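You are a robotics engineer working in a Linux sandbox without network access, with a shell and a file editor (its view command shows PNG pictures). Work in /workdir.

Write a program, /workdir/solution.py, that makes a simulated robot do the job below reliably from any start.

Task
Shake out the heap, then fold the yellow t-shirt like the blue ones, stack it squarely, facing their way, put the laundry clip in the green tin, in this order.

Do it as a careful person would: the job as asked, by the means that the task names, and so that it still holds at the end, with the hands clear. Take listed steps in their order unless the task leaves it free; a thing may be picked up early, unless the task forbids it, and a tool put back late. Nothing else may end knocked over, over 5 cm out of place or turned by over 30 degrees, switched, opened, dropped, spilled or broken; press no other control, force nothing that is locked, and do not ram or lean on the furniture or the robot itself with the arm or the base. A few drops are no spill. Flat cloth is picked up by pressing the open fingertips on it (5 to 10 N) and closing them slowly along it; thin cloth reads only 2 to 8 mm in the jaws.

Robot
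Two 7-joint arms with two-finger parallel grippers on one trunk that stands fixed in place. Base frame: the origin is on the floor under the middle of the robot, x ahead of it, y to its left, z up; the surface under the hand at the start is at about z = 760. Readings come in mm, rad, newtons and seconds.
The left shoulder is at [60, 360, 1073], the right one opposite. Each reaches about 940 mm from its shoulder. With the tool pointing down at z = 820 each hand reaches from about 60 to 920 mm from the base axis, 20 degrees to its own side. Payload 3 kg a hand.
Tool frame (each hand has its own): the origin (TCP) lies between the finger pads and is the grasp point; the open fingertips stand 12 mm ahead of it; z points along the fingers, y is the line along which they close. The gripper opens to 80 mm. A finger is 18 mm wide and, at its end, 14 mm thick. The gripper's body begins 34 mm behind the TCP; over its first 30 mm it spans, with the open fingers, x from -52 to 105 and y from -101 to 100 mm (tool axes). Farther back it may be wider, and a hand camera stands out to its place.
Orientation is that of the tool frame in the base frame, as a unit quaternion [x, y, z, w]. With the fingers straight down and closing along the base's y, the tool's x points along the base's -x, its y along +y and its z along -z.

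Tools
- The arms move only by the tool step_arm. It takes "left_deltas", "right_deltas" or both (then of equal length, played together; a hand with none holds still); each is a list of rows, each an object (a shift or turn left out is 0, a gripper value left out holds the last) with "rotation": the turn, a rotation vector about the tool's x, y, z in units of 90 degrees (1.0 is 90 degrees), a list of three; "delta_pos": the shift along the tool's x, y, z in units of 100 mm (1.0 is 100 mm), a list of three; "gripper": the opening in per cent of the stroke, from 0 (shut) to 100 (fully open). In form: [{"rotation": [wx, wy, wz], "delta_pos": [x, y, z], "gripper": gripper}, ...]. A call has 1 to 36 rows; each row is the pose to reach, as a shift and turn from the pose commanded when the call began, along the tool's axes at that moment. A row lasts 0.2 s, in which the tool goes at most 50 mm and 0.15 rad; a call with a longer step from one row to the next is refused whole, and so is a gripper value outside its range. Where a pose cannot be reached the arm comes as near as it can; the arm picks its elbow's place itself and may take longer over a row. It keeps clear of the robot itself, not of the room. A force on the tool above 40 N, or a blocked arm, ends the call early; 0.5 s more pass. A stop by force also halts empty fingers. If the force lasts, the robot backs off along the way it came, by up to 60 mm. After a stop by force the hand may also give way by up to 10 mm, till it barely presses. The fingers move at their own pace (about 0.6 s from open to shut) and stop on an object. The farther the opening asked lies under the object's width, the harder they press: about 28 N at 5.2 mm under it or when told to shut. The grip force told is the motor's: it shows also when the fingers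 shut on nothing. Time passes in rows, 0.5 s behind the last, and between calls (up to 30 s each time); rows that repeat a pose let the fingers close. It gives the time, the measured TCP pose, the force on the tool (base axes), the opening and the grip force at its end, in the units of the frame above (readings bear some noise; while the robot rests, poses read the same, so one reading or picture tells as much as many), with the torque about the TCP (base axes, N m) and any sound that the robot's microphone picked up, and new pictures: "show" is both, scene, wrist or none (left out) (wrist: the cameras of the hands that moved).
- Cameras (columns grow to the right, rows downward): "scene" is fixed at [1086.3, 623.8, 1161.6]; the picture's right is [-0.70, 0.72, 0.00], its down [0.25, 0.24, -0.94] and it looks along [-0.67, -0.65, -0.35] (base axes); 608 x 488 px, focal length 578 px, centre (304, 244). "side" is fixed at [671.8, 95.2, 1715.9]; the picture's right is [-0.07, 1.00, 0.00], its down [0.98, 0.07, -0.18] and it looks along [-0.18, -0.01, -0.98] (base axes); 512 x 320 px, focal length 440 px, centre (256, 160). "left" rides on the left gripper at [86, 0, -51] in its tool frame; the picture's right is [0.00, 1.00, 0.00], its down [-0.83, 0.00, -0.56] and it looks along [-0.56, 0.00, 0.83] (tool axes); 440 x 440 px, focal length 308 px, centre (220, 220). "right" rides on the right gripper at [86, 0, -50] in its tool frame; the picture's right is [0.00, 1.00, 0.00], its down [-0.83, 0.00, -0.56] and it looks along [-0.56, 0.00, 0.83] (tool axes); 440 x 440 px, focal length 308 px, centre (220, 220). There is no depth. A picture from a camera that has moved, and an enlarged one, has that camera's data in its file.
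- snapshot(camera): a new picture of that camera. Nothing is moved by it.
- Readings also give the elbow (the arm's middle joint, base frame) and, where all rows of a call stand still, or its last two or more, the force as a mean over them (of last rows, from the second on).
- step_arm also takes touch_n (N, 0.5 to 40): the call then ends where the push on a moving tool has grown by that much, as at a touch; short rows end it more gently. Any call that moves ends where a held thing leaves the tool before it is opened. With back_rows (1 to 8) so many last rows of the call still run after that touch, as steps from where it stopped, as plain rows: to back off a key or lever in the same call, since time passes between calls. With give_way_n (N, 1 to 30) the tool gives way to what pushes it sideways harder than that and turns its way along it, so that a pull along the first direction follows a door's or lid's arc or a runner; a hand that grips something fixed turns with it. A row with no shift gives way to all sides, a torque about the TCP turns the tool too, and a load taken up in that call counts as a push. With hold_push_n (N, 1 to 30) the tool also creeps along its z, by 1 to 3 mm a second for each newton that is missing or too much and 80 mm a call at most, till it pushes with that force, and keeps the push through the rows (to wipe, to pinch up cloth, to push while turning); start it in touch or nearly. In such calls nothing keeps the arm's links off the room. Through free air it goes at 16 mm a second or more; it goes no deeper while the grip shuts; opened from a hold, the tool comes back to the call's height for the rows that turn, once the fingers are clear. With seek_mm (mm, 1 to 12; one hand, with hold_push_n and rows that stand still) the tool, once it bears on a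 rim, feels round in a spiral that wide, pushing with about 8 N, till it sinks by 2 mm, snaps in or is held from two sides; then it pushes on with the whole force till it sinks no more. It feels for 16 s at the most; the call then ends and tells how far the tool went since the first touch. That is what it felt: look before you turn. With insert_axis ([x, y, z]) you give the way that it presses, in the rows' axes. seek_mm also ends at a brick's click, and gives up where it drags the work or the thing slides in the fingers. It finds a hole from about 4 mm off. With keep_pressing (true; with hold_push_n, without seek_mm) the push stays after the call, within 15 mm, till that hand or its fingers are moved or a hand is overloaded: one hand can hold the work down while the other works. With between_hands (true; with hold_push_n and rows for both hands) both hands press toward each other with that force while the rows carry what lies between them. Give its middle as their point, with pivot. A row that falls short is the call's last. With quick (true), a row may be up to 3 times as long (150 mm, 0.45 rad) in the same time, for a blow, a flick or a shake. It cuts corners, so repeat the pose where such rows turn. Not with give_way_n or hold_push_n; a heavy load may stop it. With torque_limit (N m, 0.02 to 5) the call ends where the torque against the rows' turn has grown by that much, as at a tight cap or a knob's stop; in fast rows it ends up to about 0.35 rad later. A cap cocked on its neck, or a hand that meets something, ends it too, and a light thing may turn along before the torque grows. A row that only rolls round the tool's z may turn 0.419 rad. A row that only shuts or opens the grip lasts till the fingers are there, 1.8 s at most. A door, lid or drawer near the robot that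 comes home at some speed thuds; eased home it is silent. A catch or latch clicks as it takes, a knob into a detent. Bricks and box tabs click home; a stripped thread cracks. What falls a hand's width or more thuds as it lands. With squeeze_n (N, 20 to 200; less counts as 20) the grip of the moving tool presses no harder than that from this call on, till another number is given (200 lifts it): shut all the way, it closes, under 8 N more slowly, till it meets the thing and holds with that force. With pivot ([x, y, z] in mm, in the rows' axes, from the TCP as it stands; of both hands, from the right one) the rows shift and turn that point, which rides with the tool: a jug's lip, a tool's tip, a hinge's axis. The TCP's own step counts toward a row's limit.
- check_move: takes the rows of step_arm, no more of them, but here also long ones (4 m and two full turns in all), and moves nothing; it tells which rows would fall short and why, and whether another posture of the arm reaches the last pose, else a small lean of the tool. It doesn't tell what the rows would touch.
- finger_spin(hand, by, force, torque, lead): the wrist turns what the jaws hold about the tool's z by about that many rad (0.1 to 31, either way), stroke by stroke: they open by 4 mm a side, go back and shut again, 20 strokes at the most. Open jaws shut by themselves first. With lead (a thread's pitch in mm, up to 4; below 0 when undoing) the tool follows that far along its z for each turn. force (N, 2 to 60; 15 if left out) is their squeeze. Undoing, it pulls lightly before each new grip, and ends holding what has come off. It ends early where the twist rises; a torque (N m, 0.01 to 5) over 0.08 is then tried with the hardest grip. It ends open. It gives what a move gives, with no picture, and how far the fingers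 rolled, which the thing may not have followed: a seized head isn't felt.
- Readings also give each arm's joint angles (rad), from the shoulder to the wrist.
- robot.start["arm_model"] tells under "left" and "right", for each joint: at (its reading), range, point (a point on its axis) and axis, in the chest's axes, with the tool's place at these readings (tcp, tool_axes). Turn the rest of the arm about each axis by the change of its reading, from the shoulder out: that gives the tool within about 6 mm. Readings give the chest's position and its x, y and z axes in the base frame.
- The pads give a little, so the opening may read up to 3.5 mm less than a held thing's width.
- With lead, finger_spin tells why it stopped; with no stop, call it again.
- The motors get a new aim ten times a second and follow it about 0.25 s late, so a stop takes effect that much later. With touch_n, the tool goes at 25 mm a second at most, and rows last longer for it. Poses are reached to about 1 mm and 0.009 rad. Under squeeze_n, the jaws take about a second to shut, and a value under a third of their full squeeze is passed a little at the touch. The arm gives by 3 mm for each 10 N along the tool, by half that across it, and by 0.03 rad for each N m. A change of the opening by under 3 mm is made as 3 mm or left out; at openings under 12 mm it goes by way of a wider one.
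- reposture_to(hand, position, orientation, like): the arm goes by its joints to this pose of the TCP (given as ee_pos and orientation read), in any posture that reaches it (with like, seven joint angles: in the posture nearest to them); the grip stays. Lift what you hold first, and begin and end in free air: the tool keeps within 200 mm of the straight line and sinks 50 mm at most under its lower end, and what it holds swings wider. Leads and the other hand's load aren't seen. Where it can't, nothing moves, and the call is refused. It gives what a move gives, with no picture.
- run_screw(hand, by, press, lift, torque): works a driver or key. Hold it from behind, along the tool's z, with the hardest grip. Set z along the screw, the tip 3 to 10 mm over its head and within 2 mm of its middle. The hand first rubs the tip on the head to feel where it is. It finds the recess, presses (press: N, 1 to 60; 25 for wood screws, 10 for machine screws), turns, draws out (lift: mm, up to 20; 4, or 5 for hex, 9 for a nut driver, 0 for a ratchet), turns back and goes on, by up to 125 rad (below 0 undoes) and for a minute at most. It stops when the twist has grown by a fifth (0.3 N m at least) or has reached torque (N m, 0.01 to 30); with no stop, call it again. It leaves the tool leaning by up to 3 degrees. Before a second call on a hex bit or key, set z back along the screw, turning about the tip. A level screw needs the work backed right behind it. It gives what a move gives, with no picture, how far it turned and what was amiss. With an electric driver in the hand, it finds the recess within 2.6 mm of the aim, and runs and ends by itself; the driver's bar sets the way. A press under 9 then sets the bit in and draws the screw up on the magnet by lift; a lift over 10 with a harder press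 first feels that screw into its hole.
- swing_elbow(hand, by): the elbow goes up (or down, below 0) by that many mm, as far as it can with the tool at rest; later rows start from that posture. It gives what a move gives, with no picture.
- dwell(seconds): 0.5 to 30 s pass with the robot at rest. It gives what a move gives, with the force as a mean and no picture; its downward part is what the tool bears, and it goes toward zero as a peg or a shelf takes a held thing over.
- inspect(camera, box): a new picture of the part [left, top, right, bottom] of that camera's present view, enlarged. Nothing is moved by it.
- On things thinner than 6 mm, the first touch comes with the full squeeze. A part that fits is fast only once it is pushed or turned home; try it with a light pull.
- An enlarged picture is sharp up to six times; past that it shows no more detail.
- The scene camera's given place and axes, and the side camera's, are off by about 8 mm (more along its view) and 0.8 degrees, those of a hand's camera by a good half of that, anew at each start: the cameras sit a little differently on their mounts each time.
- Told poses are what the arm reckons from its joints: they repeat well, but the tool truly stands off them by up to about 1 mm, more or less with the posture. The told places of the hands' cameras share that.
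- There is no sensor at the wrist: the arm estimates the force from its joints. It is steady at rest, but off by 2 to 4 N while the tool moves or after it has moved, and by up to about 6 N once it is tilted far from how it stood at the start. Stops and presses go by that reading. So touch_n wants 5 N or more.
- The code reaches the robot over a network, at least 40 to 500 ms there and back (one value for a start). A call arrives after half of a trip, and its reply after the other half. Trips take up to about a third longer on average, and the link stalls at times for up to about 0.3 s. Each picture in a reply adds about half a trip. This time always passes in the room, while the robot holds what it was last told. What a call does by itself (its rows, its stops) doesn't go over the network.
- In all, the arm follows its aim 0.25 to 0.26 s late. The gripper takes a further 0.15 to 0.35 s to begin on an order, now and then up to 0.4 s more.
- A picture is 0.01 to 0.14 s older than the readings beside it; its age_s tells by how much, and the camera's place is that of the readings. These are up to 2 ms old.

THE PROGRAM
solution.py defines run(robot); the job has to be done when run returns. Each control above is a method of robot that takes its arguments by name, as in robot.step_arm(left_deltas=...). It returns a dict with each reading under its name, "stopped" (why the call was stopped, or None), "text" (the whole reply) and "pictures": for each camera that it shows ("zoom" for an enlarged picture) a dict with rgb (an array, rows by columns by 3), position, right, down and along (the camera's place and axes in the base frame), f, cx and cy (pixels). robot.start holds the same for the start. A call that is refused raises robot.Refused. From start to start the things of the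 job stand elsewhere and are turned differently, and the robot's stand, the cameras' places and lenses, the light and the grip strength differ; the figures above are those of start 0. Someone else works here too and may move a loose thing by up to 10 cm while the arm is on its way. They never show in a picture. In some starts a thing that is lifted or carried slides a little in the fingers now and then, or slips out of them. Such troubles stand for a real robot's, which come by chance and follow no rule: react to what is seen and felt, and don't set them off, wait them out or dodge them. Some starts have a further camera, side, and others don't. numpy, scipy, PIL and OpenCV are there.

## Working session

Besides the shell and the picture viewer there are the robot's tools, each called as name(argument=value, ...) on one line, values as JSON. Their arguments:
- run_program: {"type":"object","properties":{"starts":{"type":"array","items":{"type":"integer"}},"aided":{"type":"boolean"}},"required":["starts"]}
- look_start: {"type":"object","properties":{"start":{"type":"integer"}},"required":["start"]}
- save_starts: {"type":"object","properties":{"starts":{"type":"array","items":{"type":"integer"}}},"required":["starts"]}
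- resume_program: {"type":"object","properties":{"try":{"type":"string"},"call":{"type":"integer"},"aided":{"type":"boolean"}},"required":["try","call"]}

Start 0 reads:
time: 0.0
left_ee_pos: [543.1, 369.4, 1083.3]
left_orientation: [0.0, 1.0, 0.0, 0.001]
left_ft_force: [0.0, 0.0, 0.0]
left_torque: [0.0, 0.0, 0.0]
left_opening: 80.1
left_gripper_force: 0.1
left_joint angles: [-0.026, -0.201, 0.007, 2.265, 0.002, 1.077, -0.021]
left_elbow: [78.0, 359.9, 1398.9]
right_ee_pos: [563.8, -124.8, 1082.1]
right_orientation: [0.0, 1.0, 0.0, 0.0]
right_ft_force: [0.0, 0.0, 0.0]
right_torque: [0.0, 0.0, 0.0]
right_opening: 80.1
right_gripper_force: 0.1
right_joint angles: [0.367, 0.017, 0.07, 2.019, -0.002, 1.107, 0.438]
right_elbow: [140.2, -323.0, 1387.9]
chest position: [-0.1, -0.0, 1073.1]
chest axes: [[1.0, 0.0, 0.0], [0.0, 1.0, 0.0], [0.0, 0.0, 1.0]]
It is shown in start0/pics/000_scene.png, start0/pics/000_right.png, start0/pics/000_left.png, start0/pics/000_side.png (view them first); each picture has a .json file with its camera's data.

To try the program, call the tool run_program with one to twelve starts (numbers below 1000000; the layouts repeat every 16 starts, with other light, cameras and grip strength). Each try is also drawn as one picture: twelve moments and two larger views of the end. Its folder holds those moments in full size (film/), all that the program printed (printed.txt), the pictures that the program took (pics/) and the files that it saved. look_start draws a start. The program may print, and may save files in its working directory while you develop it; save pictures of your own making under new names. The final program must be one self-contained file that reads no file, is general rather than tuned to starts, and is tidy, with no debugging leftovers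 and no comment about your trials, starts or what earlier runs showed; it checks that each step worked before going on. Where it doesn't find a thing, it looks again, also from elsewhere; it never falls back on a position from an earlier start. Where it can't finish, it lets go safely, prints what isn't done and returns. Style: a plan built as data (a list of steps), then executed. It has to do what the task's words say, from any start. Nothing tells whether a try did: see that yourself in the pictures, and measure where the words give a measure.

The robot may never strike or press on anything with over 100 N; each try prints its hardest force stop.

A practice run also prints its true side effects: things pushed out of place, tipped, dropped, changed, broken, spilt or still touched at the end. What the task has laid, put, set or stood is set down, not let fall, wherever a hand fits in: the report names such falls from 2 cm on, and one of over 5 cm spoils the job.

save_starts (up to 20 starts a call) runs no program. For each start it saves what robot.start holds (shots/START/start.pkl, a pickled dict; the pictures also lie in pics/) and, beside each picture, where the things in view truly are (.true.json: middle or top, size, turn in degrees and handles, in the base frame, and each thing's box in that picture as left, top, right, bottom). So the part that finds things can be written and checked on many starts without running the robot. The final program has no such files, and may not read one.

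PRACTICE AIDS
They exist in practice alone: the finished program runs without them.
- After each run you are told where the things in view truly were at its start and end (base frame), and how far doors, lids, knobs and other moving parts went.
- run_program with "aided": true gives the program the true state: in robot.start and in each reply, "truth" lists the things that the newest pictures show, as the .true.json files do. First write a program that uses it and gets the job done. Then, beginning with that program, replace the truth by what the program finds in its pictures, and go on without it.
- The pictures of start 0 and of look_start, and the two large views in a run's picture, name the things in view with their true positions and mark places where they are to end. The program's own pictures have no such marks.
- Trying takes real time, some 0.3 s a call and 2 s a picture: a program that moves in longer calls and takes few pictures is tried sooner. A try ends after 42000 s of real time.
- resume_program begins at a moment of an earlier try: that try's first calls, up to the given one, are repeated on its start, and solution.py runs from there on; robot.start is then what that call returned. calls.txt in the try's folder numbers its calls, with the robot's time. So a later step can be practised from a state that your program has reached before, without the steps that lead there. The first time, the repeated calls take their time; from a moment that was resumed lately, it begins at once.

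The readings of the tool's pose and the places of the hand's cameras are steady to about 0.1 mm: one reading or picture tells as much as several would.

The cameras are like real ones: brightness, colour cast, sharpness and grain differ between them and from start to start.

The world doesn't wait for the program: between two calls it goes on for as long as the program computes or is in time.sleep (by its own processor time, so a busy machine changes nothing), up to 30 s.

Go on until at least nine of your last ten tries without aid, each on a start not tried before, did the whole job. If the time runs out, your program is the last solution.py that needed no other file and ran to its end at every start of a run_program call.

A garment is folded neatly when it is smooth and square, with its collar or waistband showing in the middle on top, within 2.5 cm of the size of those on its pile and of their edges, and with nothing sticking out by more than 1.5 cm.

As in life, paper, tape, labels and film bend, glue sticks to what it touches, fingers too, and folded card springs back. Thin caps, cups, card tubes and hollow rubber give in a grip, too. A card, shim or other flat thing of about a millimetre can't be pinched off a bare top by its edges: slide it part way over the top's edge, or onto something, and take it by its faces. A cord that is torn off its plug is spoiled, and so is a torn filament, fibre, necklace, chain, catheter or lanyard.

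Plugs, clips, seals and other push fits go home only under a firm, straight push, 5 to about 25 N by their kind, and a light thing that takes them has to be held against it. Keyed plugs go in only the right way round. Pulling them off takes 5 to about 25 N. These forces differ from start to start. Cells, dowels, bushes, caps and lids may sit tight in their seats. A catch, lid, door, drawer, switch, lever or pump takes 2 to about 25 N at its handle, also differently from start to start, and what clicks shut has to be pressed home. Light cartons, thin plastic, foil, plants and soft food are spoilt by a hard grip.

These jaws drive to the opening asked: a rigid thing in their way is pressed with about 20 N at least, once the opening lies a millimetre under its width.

```bash
cd /workdir; ls -laR . | head -50; cat start0/pics/*.json; nproc; free -g; python3 -c "import numpy, scipy, cv2, PIL; print(numpy.__version__, scipy.__version__, cv2.__version__, PIL.__version__)"; python3 --version; pip list 2>/dev/null
```

```text
.:
total 16
drwxr-xr-x  4 agent agent 4096 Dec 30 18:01 .
drwxr-xr-x 22 root  root  4096 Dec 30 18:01 ..
drwxr-xr-x  2 agent agent 4096 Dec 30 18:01 pics
drwxr-xr-x  3 agent agent 4096 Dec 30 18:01 start0

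./pics:
total 8
drwxr-xr-x 2 agent agent 4096 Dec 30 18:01 .
drwxr-xr-x 4 agent agent 4096 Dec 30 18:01 ..

./start0:
total 12
drwxr-xr-x 3 agent agent 4096 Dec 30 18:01 .
drwxr-xr-x 4 agent agent 4096 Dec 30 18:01 ..
drwxr-xr-x 2 agent agent 4096 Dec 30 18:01 pics

./start0/pics:
total 1164
drwxr-xr-x 2 agent agent   4096 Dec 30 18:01 .
drwxr-xr-x 3 agent agent   4096 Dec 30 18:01 ..
-rw-r--r-- 1 agent agent    188 Jan  1  1970 000_left.json
-rw-r--r-- 1 agent agent 223222 Jan  1  1970 000_left.png
-rw-r--r-- 1 agent agent    195 Jan  1  1970 000_right.json
-rw-r--r-- 1 agent agent 252874 Jan  1  1970 000_right.png
-rw-r--r-- 1 agent agent    196 Jan  1  1970 000_scene.json
-rw-r--r-- 1 agent agent 437515 Jan  1  1970 000_scene.png
-rw-r--r-- 1 agent agent    195 Jan  1  1970 000_side.json
-rw-r--r-- 1 agent agent 248620 Jan  1  1970 000_side.png
{"position": [457.4, 368.9, 1133.6], "right": [0.0009, 1.0, 0.0005], "down": [0.8257, -0.001, 0.564], "along": [0.564, -0.0, -0.8257], "f": 308.5, "cx": 220.0, "cy": 220.0, "age_s": 0.031}{"position": [476.5, -124.3, 1131.6], "right": [0.0014, 1.0, 0.0003], "down": [0.8263, -0.0013, 0.5633], "along": [0.5633, -0.0005, -0.8263], "f": 308.5, "cx": 220.0, "cy": 220.0, "age_s": 0.027}{"position": [1086.3, 623.8, 1161.6], "right": [-0.6959, 0.7181, 0.0], "down": [0.2484, 0.2407, -0.9383], "along": [-0.6738, -0.653, -0.3459], "f": 578.0, "cx": 304.0, "cy": 244.0, "age_s": 0.058}{"position": [671.8, 95.2, 1715.9], "right": [-0.0746, 0.9972, 0.0], "down": [0.9808, 0.0734, -0.1808], "along": [-0.1803, -0.0135, -0.9835], "f": 439.6, "cx": 256.0, "cy": 160.0, "age_s": 0.057}2
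               total        used        free      shared  buff/cache   available
Mem:               3           0           3           0           0           3
Swap:              0           0           0
2.3.5 1.16.1 4.12.0 12.3.0
Python 3.13.15
```

View /workdir/start0/pics/000_scene.png

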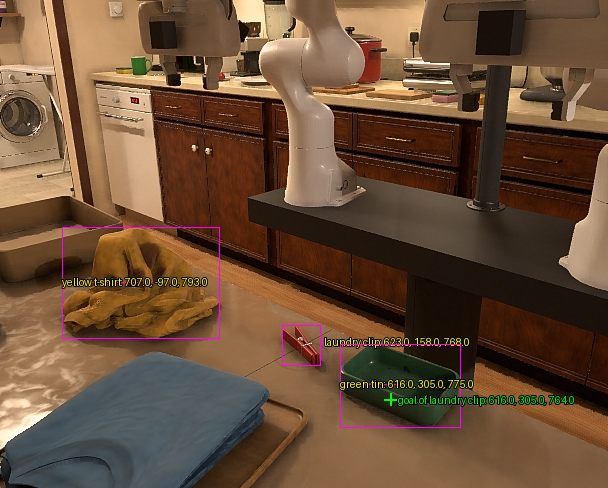

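View /workdir/start0/pics/000_side.png

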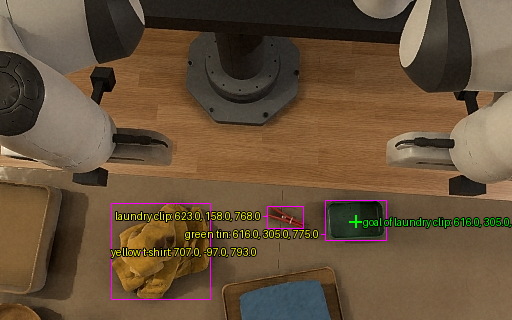

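View /workdir/start0/pics/000_left.png

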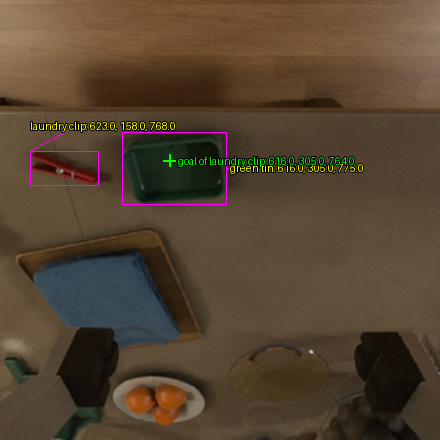

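View /workdir/start0/pics/000_right.png

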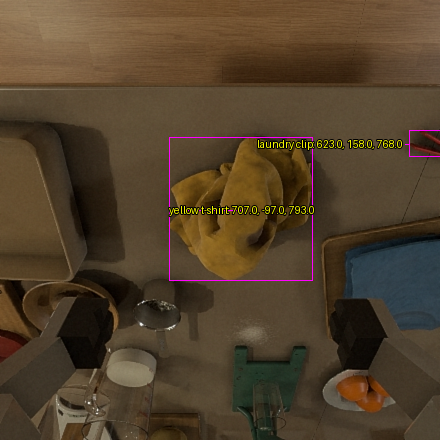

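save_starts(starts=[0,1,2,3,4,5,6,7,8,9,10,11,12,13,14,15])

```text
shots/0: start.pkl, pics/000_scene.true.json, pics/000_right.true.json, pics/000_left.true.json, pics/000_side.true.json
shots/1: start.pkl, pics/000_scene.true.json, pics/000_right.true.json, pics/000_left.true.json, pics/000_side.true.json
shots/2: start.pkl, pics/000_scene.true.json, pics/000_right.true.json, pics/000_left.true.json, pics/000_side.true.json
shots/3: start.pkl, pics/000_scene.true.json, pics/000_right.true.json, pics/000_left.true.json, pics/000_side.true.json
shots/4: start.pkl, pics/000_scene.true.json, pics/000_right.true.json, pics/000_left.true.json, pics/000_side.true.json
shots/5: start.pkl, pics/000_scene.true.json, pics/000_right.true.json, pics/000_left.true.json, pics/000_side.true.json
shots/6: start.pkl, pics/000_scene.true.json, pics/000_right.true.json, pics/000_left.true.json, pics/000_side.true.json
shots/7: start.pkl, pics/000_scene.true.json, pics/000_right.true.json, pics/000_left.true.json, pics/000_side.true.json
shots/8: start.pkl, pics/000_scene.true.json, pics/000_right.true.json, pics/000_left.true.json, pics/000_side.true.json
shots/9: start.pkl, pics/000_scene.true.json, pics/000_right.true.json, pics/000_left.true.json, pics/000_side.true.json
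shots/10: start.pkl, pics/000_scene.true.json, pics/000_right.true.json, pics/000_left.true.json, pics/000_side.true.json
shots/11: start.pkl, pics/000_scene.true.json, pics/000_right.true.json, pics/000_left.true.json, pics/000_side.true.json
shots/12: start.pkl, pics/000_scene.true.json, pics/000_right.true.json, pics/000_left.true.json, pics/000_side.true.json
shots/13: start.pkl, pics/000_scene.true.json, pics/000_right.true.json, pics/000_left.true.json, pics/000_side.true.json
shots/14: start.pkl, pics/000_scene.true.json, pics/000_right.true.json, pics/000_left.true.json, pics/000_side.true.json
shots/15: start.pkl, pics/000_scene.true.json, pics/000_right.true.json, pics/000_left.true.json, pics/000_side.true.json
```

```bash
cd /workdir; ls shots/0 shots/0/pics; cat shots/0/pics/*.true.json; python3 -c "
import pickle
s=pickle.load(open('shots/0/start.pkl','rb'))
for k,v in s.items():
    if k=='pictures':
        for c,p in v.items(): print(c,{a:(b.shape if a=='rgb' else b) for a,b in p.items()})
    else: print(k,v)
"
cat > /workdir/mont.py <<'E'
import sys,pickle,numpy as np,cv2
def mont(imgs,cols,path):
    h=max(i.shape[0] for i in imgs);w=max(i.shape[1] for i in imgs)
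    rows=(len(imgs)+cols-1)//cols
    M=np.zeros((rows*h,cols*w,3),np.uint8)
    for k,i in enumerate(imgs):
        M[k//cols*h:k//cols*h+i.shape[0],k%cols*w:k%cols*w+i.shape[1]]=i
    cv2.imwrite(path,M[:,:,::-1])
if __name__=='__main__':
    for g in range(4):
        ims=[]
        for s in range(g*4,g*4+4):
            p=pickle.load(open(f'shots/{s}/start.pkl','rb'))['pictures']
            row=np.zeros((488,608+440*2+512,3),np.uint8)
            x=0
            for c in ['scene','right','left','side']:
                if c in p:
                    i=p[c]['rgb'];row[:i.shape[0],x:x+i.shape[1]]=i[:488,:2000-x];x+=i.shape[1]
            cv2.putText(row,str(s),(10,30),0,1,(255,255,0),2)
            ims.append(row)
        mont(ims,1,f'pics/m{g}.png')
E
python3 mont.py
```

```text
shots/0:
pics
start.pkl

shots/0/pics:
000_left.json
000_left.png
000_left.true.json
000_right.json
000_right.png
000_right.true.json
000_scene.json
000_scene.png
000_scene.true.json
000_side.json
000_side.png
000_side.true.json
{"time_s": 0.0, "things": [{"name": "yellow t-shirt", "centre": [707.0, -97.0, 793.0], "corners": [[733.0, 0.0, 772.0], [611.0, -37.0, 762.0], [684.0, -194.0, 763.0], [806.0, -140.0, 761.0]], "top_z": 884.0, "own_corners": [[645.0, -97.0, 762.0], [700.0, -90.0, 761.0], [739.0, -191.0, 761.0], [664.0, -25.0, 761.0]], "lies_open": 0.19, "neck": [796.0, -117.0, 762.0]}, {"name": "laundry clip", "centre": [623.0, 158.0, 768.0], "size": [80.0, 23.0, 16.0], "yaw": 70.0, "tilt": 0, "foot_top_z": [760.0, 776.0], "box": [30, 151, 98, 185]}, {"name": "tee tin", "top": [616.0, 305.0, 764.0], "size": [112.0, 72.0], "yaw": -84.0}, {"name": "green tin", "centre": [616.0, 305.0, 775.0], "size": [120.0, 80.0, 30.0], "yaw": -84.0, "tilt": 0, "foot_top_z": [760.0, 790.0], "box": [122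, 132, 226, 204]}]}{"time_s": 0.0, "things": [{"name": "yellow t-shirt", "centre": [707.0, -97.0, 793.0], "corners": [[733.0, 0.0, 772.0], [611.0, -37.0, 762.0], [684.0, -194.0, 763.0], [806.0, -140.0, 761.0]], "top_z": 884.0, "own_corners": [[645.0, -97.0, 762.0], [700.0, -90.0, 761.0], [739.0, -191.0, 761.0], [664.0, -25.0, 761.0]], "lies_open": 0.19, "neck": [796.0, -117.0, 762.0], "box": [169, 137, 312, 280]}, {"name": "laundry clip", "centre": [623.0, 158.0, 768.0], "size": [80.0, 23.0, 16.0], "yaw": 70.0, "tilt": 0, "foot_top_z": [760.0, 776.0], "box": [409, 130, 440, 156]}, {"name": "tee tin", "top": [616.0, 305.0, 764.0], "size": [112.0, 72.0], "yaw": -84.0}, {"name": "green tin", "centre": [616.0, 305.0, 775.0], "size": [120.0, 80.0, 30.0], "yaw": -84.0, "tilt": 0, "foot_top_z": [760.0, 790.0]}]}{"time_s": 0.0, "things": [{"name": "yellow t-shirt", "centre": [707.0, -97.0, 793.0], "corners": [[733.0, 0.0, 772.0], [611.0, -37.0, 762.0], [684.0, -194.0, 763.0], [806.0, -140.0, 761.0]], "top_z": 884.0, "own_corners": [[645.0, -97.0, 762.0], [700.0, -90.0, 761.0], [739.0, -191.0, 761.0], [664.0, -25.0, 761.0]], "lies_open": 0.19, "neck": [796.0, -117.0, 762.0], "box": [62, 227, 219, 338]}, {"name": "laundry clip", "centre": [623.0, 158.0, 768.0], "size": [80.0, 23.0, 16.0], "yaw": 70.0, "tilt": 0, "foot_top_z": [760.0, 776.0], "box": [282, 325, 320, 365]}, {"name": "tee tin", "top": [616.0, 305.0, 764.0], "size": [112.0, 72.0], "yaw": -84.0}, {"name": "green tin", "centre": [616.0, 305.0, 775.0], "size": [120.0, 80.0, 30.0], "yaw": -84.0, "tilt": 0, "foot_top_z": [760.0, 790.0], "box": [340, 344, 460, 427]}]}{"time_s": 0.0, "things": [{"name": "yellow t-shirt", "centre": [707.0, -97.0, 793.0], "corners": [[733.0, 0.0, 772.0], [611.0, -37.0, 762.0], [684.0, -194.0, 763.0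], [806.0, -140.0, 761.0]], "top_z": 884.0, "own_corners": [[645.0, -97.0, 762.0], [700.0, -90.0, 761.0], [739.0, -191.0, 761.0], [664.0, -25.0, 761.0]], "lies_open": 0.19, "neck": [796.0, -117.0, 762.0], "box": [111, 203, 210, 299]}, {"name": "laundry clip", "centre": [623.0, 158.0, 768.0], "size": [80.0, 23.0, 16.0], "yaw": 70.0, "tilt": 0, "foot_top_z": [760.0, 776.0], "box": [267, 206, 303, 228]}, {"name": "tee tin", "top": [616.0, 305.0, 764.0], "size": [112.0, 72.0], "yaw": -84.0}, {"name": "green tin", "centre": [616.0, 305.0, 775.0], "size": [120.0, 80.0, 30.0], "yaw": -84.0, "tilt": 0, "foot_top_z": [760.0, 790.0], "box": [325, 200, 386, 240]}]}stopped None
text time: 0.0
left_ee_pos: [543.1, 369.4, 1083.3]
left_orientation: [0.0, 1.0, 0.0, 0.001]
left_ft_force: [0.0, 0.0, 0.0]
left_torque: [0.0, 0.0, 0.0]
left_opening: 80.1
left_gripper_force: 0.1
left_joint angles: [-0.026, -0.201, 0.007, 2.265, 0.002, 1.077, -0.021]
left_elbow: [78.0, 359.9, 1398.9]
right_ee_pos: [563.8, -124.8, 1082.1]
right_orientation: [0.0, 1.0, 0.0, 0.0]
right_ft_force: [0.0, 0.0, 0.0]
right_torque: [0.0, 0.0, 0.0]
right_opening: 80.1
right_gripper_force: 0.1
right_joint angles: [0.367, 0.017, 0.07, 2.019, -0.002, 1.107, 0.438]
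right_elbow: [140.2, -323.0, 1387.9]
chest position: [-0.1, -0.0, 1073.1]
chest axes: [[1.0, 0.0, 0.0], [0.0, 1.0, 0.0], [0.0, 0.0, 1.0]]
time 0.0
left_ee_pos [543.1, 369.4, 1083.3]
left_orientation [0.0, 1.0, 0.0, 0.001]
left_ft_force [0.0, 0.0, 0.0]
left_torque [0.0, 0.0, 0.0]
left_opening 80.1
left_gripper_force 0.1
left_joint angles [-0.026, -0.201, 0.007, 2.265, 0.002, 1.077, -0.021]
left_elbow [78.0, 359.9, 1398.9]
right_ee_pos [563.8, -124.8, 1082.1]
right_orientation [0.0, 1.0, 0.0, 0.0]
right_ft_force [0.0, 0.0, 0.0]
right_torque [0.0, 0.0, 0.0]
right_opening 80.1
right_gripper_force 0.1
right_joint angles [0.367, 0.017, 0.07, 2.019, -0.002, 1.107, 0.438]
right_elbow [140.2, -323.0, 1387.9]
chest position [-0.1, -0.0, 1073.1]
chest axes [[1.0, 0.0, 0.0], [0.0, 1.0, 0.0], [0.0, 0.0, 1.0]]
scene {'position': array([1086.3,  623.8, 1161.6]), 'right': array([-0.6959,  0.7181,  0.    ]), 'down': array([ 0.2484,  0.2407, -0.9383]), 'along': array([-0.6738, -0.653 , -0.3459]), 'f': 578.0, 'cx': 304.0, 'cy': 244.0, 'age_s': 0.058, 'rgb': (488, 608, 3)}
right {'position': array([ 476.5, -124.3, 1131.6]), 'right': array([1.4e-03, 1.0e+00, 3.0e-04]), 'down': array([ 0.8263, -0.0013,  0.5633]), 'along': array([ 5.633e-01, -5.000e-04, -8.263e-01]), 'f': 308.5, 'cx': 220.0, 'cy': 220.0, 'age_s': 0.027, 'rgb': (440, 440, 3)}
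left {'position': array([ 457.4,  368.9, 1133.6]), 'right': array([9.e-04, 1.e+00, 5.e-04]), 'down': array([ 0.8257, -0.001 ,  0.564 ]), 'along': array([ 0.564 , -0.    , -0.8257]), 'f': 308.5, 'cx': 220.0, 'cy': 220.0, 'age_s': 0.031, 'rgb': (440, 440, 3)}
side {'position': array([ 671.8,   95.2, 1715.9]), 'right': array([-0.0746,  0.9972,  0.    ]), 'down': array([ 0.9808,  0.0734, -0.1808]), 'along': array([-0.1803, -0.0135, -0.9835]), 'f': 439.6, 'cx': 256.0, 'cy': 160.0, 'age_s': 0.057, 'rgb': (320, 512, 3)}
arm_model {'left': {'at': [-0.02635, -0.20141, 0.00628, 2.26491, 0.0014, 1.07722, -0.02112], 'range': [[-2.86234, 2.86234], [-1.72788, 1.72788], [-2.86234, 2.86234], [0.10472, 3.03687], [-2.86234, 2.86234], [-0.57596, 3.12414], [-3.64774, 2.07694]], 'point': [[60.0, 360.0, 0.0], [60.0, 360.0, 0.0], [-3.2, 358.3, 309.6], [77.6, 359.9, 326.1], [454.9, 367.7, 217.2], [454.9, 367.7, 217.2], [543.0, 369.5, 110.3]], 'axis': [[0.0, 0.0, -1.0], [-0.0263, 0.9997, 0.0], [0.2001, 0.0053, -0.9798], [-0.0201, 0.9998, 0.0013], [-0.8809, -0.0183, 0.4729], [-0.0207, 0.9998, 0.0001], [-0.0011, -0.0001, 1.0]], 'slides': [False, False, False, False, False, False, False], 'tcp': [543.1, 369.5, 10.3], 'tool_axes': [[-1.0, 0.0004, -0.0011], [0.0004, 1.0, 0.0001], [0.0011, 0.0001, -1.0]]}, 'right': {'at': [0.36669, 0.01693, 0.07051, 2.019, -0.0014, 1.10584, 0.43825], 'range': [[-2.86234, 2.86234], [-1.72788, 1.72788], [-2.86234, 2.86234], [0.10472, 3.03687], [-2.86234, 2.86234], [-0.57596, 3.12414], [-3.64774, 2.07694]], 'point': [[60.0, -360.0, 0.0], [60.0, -360.0, 0.0], [65.0, -358.1, 316.0], [139.7, -323.2, 314.6], [484.2, -162.1, 216.1], [484.2, -162.1, 216.1], [563.8, -124.8, 109.0]], 'axis': [[0.0, 0.0, 1.0], [-0.3585, 0.9335, 0.0], [0.0159, 0.0061, 0.9999], [-0.4234, 0.906, 0.0012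], [0.8095, 0.3789, -0.4485], [-0.4239, 0.9057, 0.0], [-0.0001, -0.0001, -1.0]], 'slides': [False, False, False, False, False, False, False], 'tcp': [563.8, -124.8, 9.0], 'tool_axes': [[-1.0, 0.0006, 0.0001], [0.0006, 1.0, -0.0001], [-0.0001, -0.0001, -1.0]]}}
```

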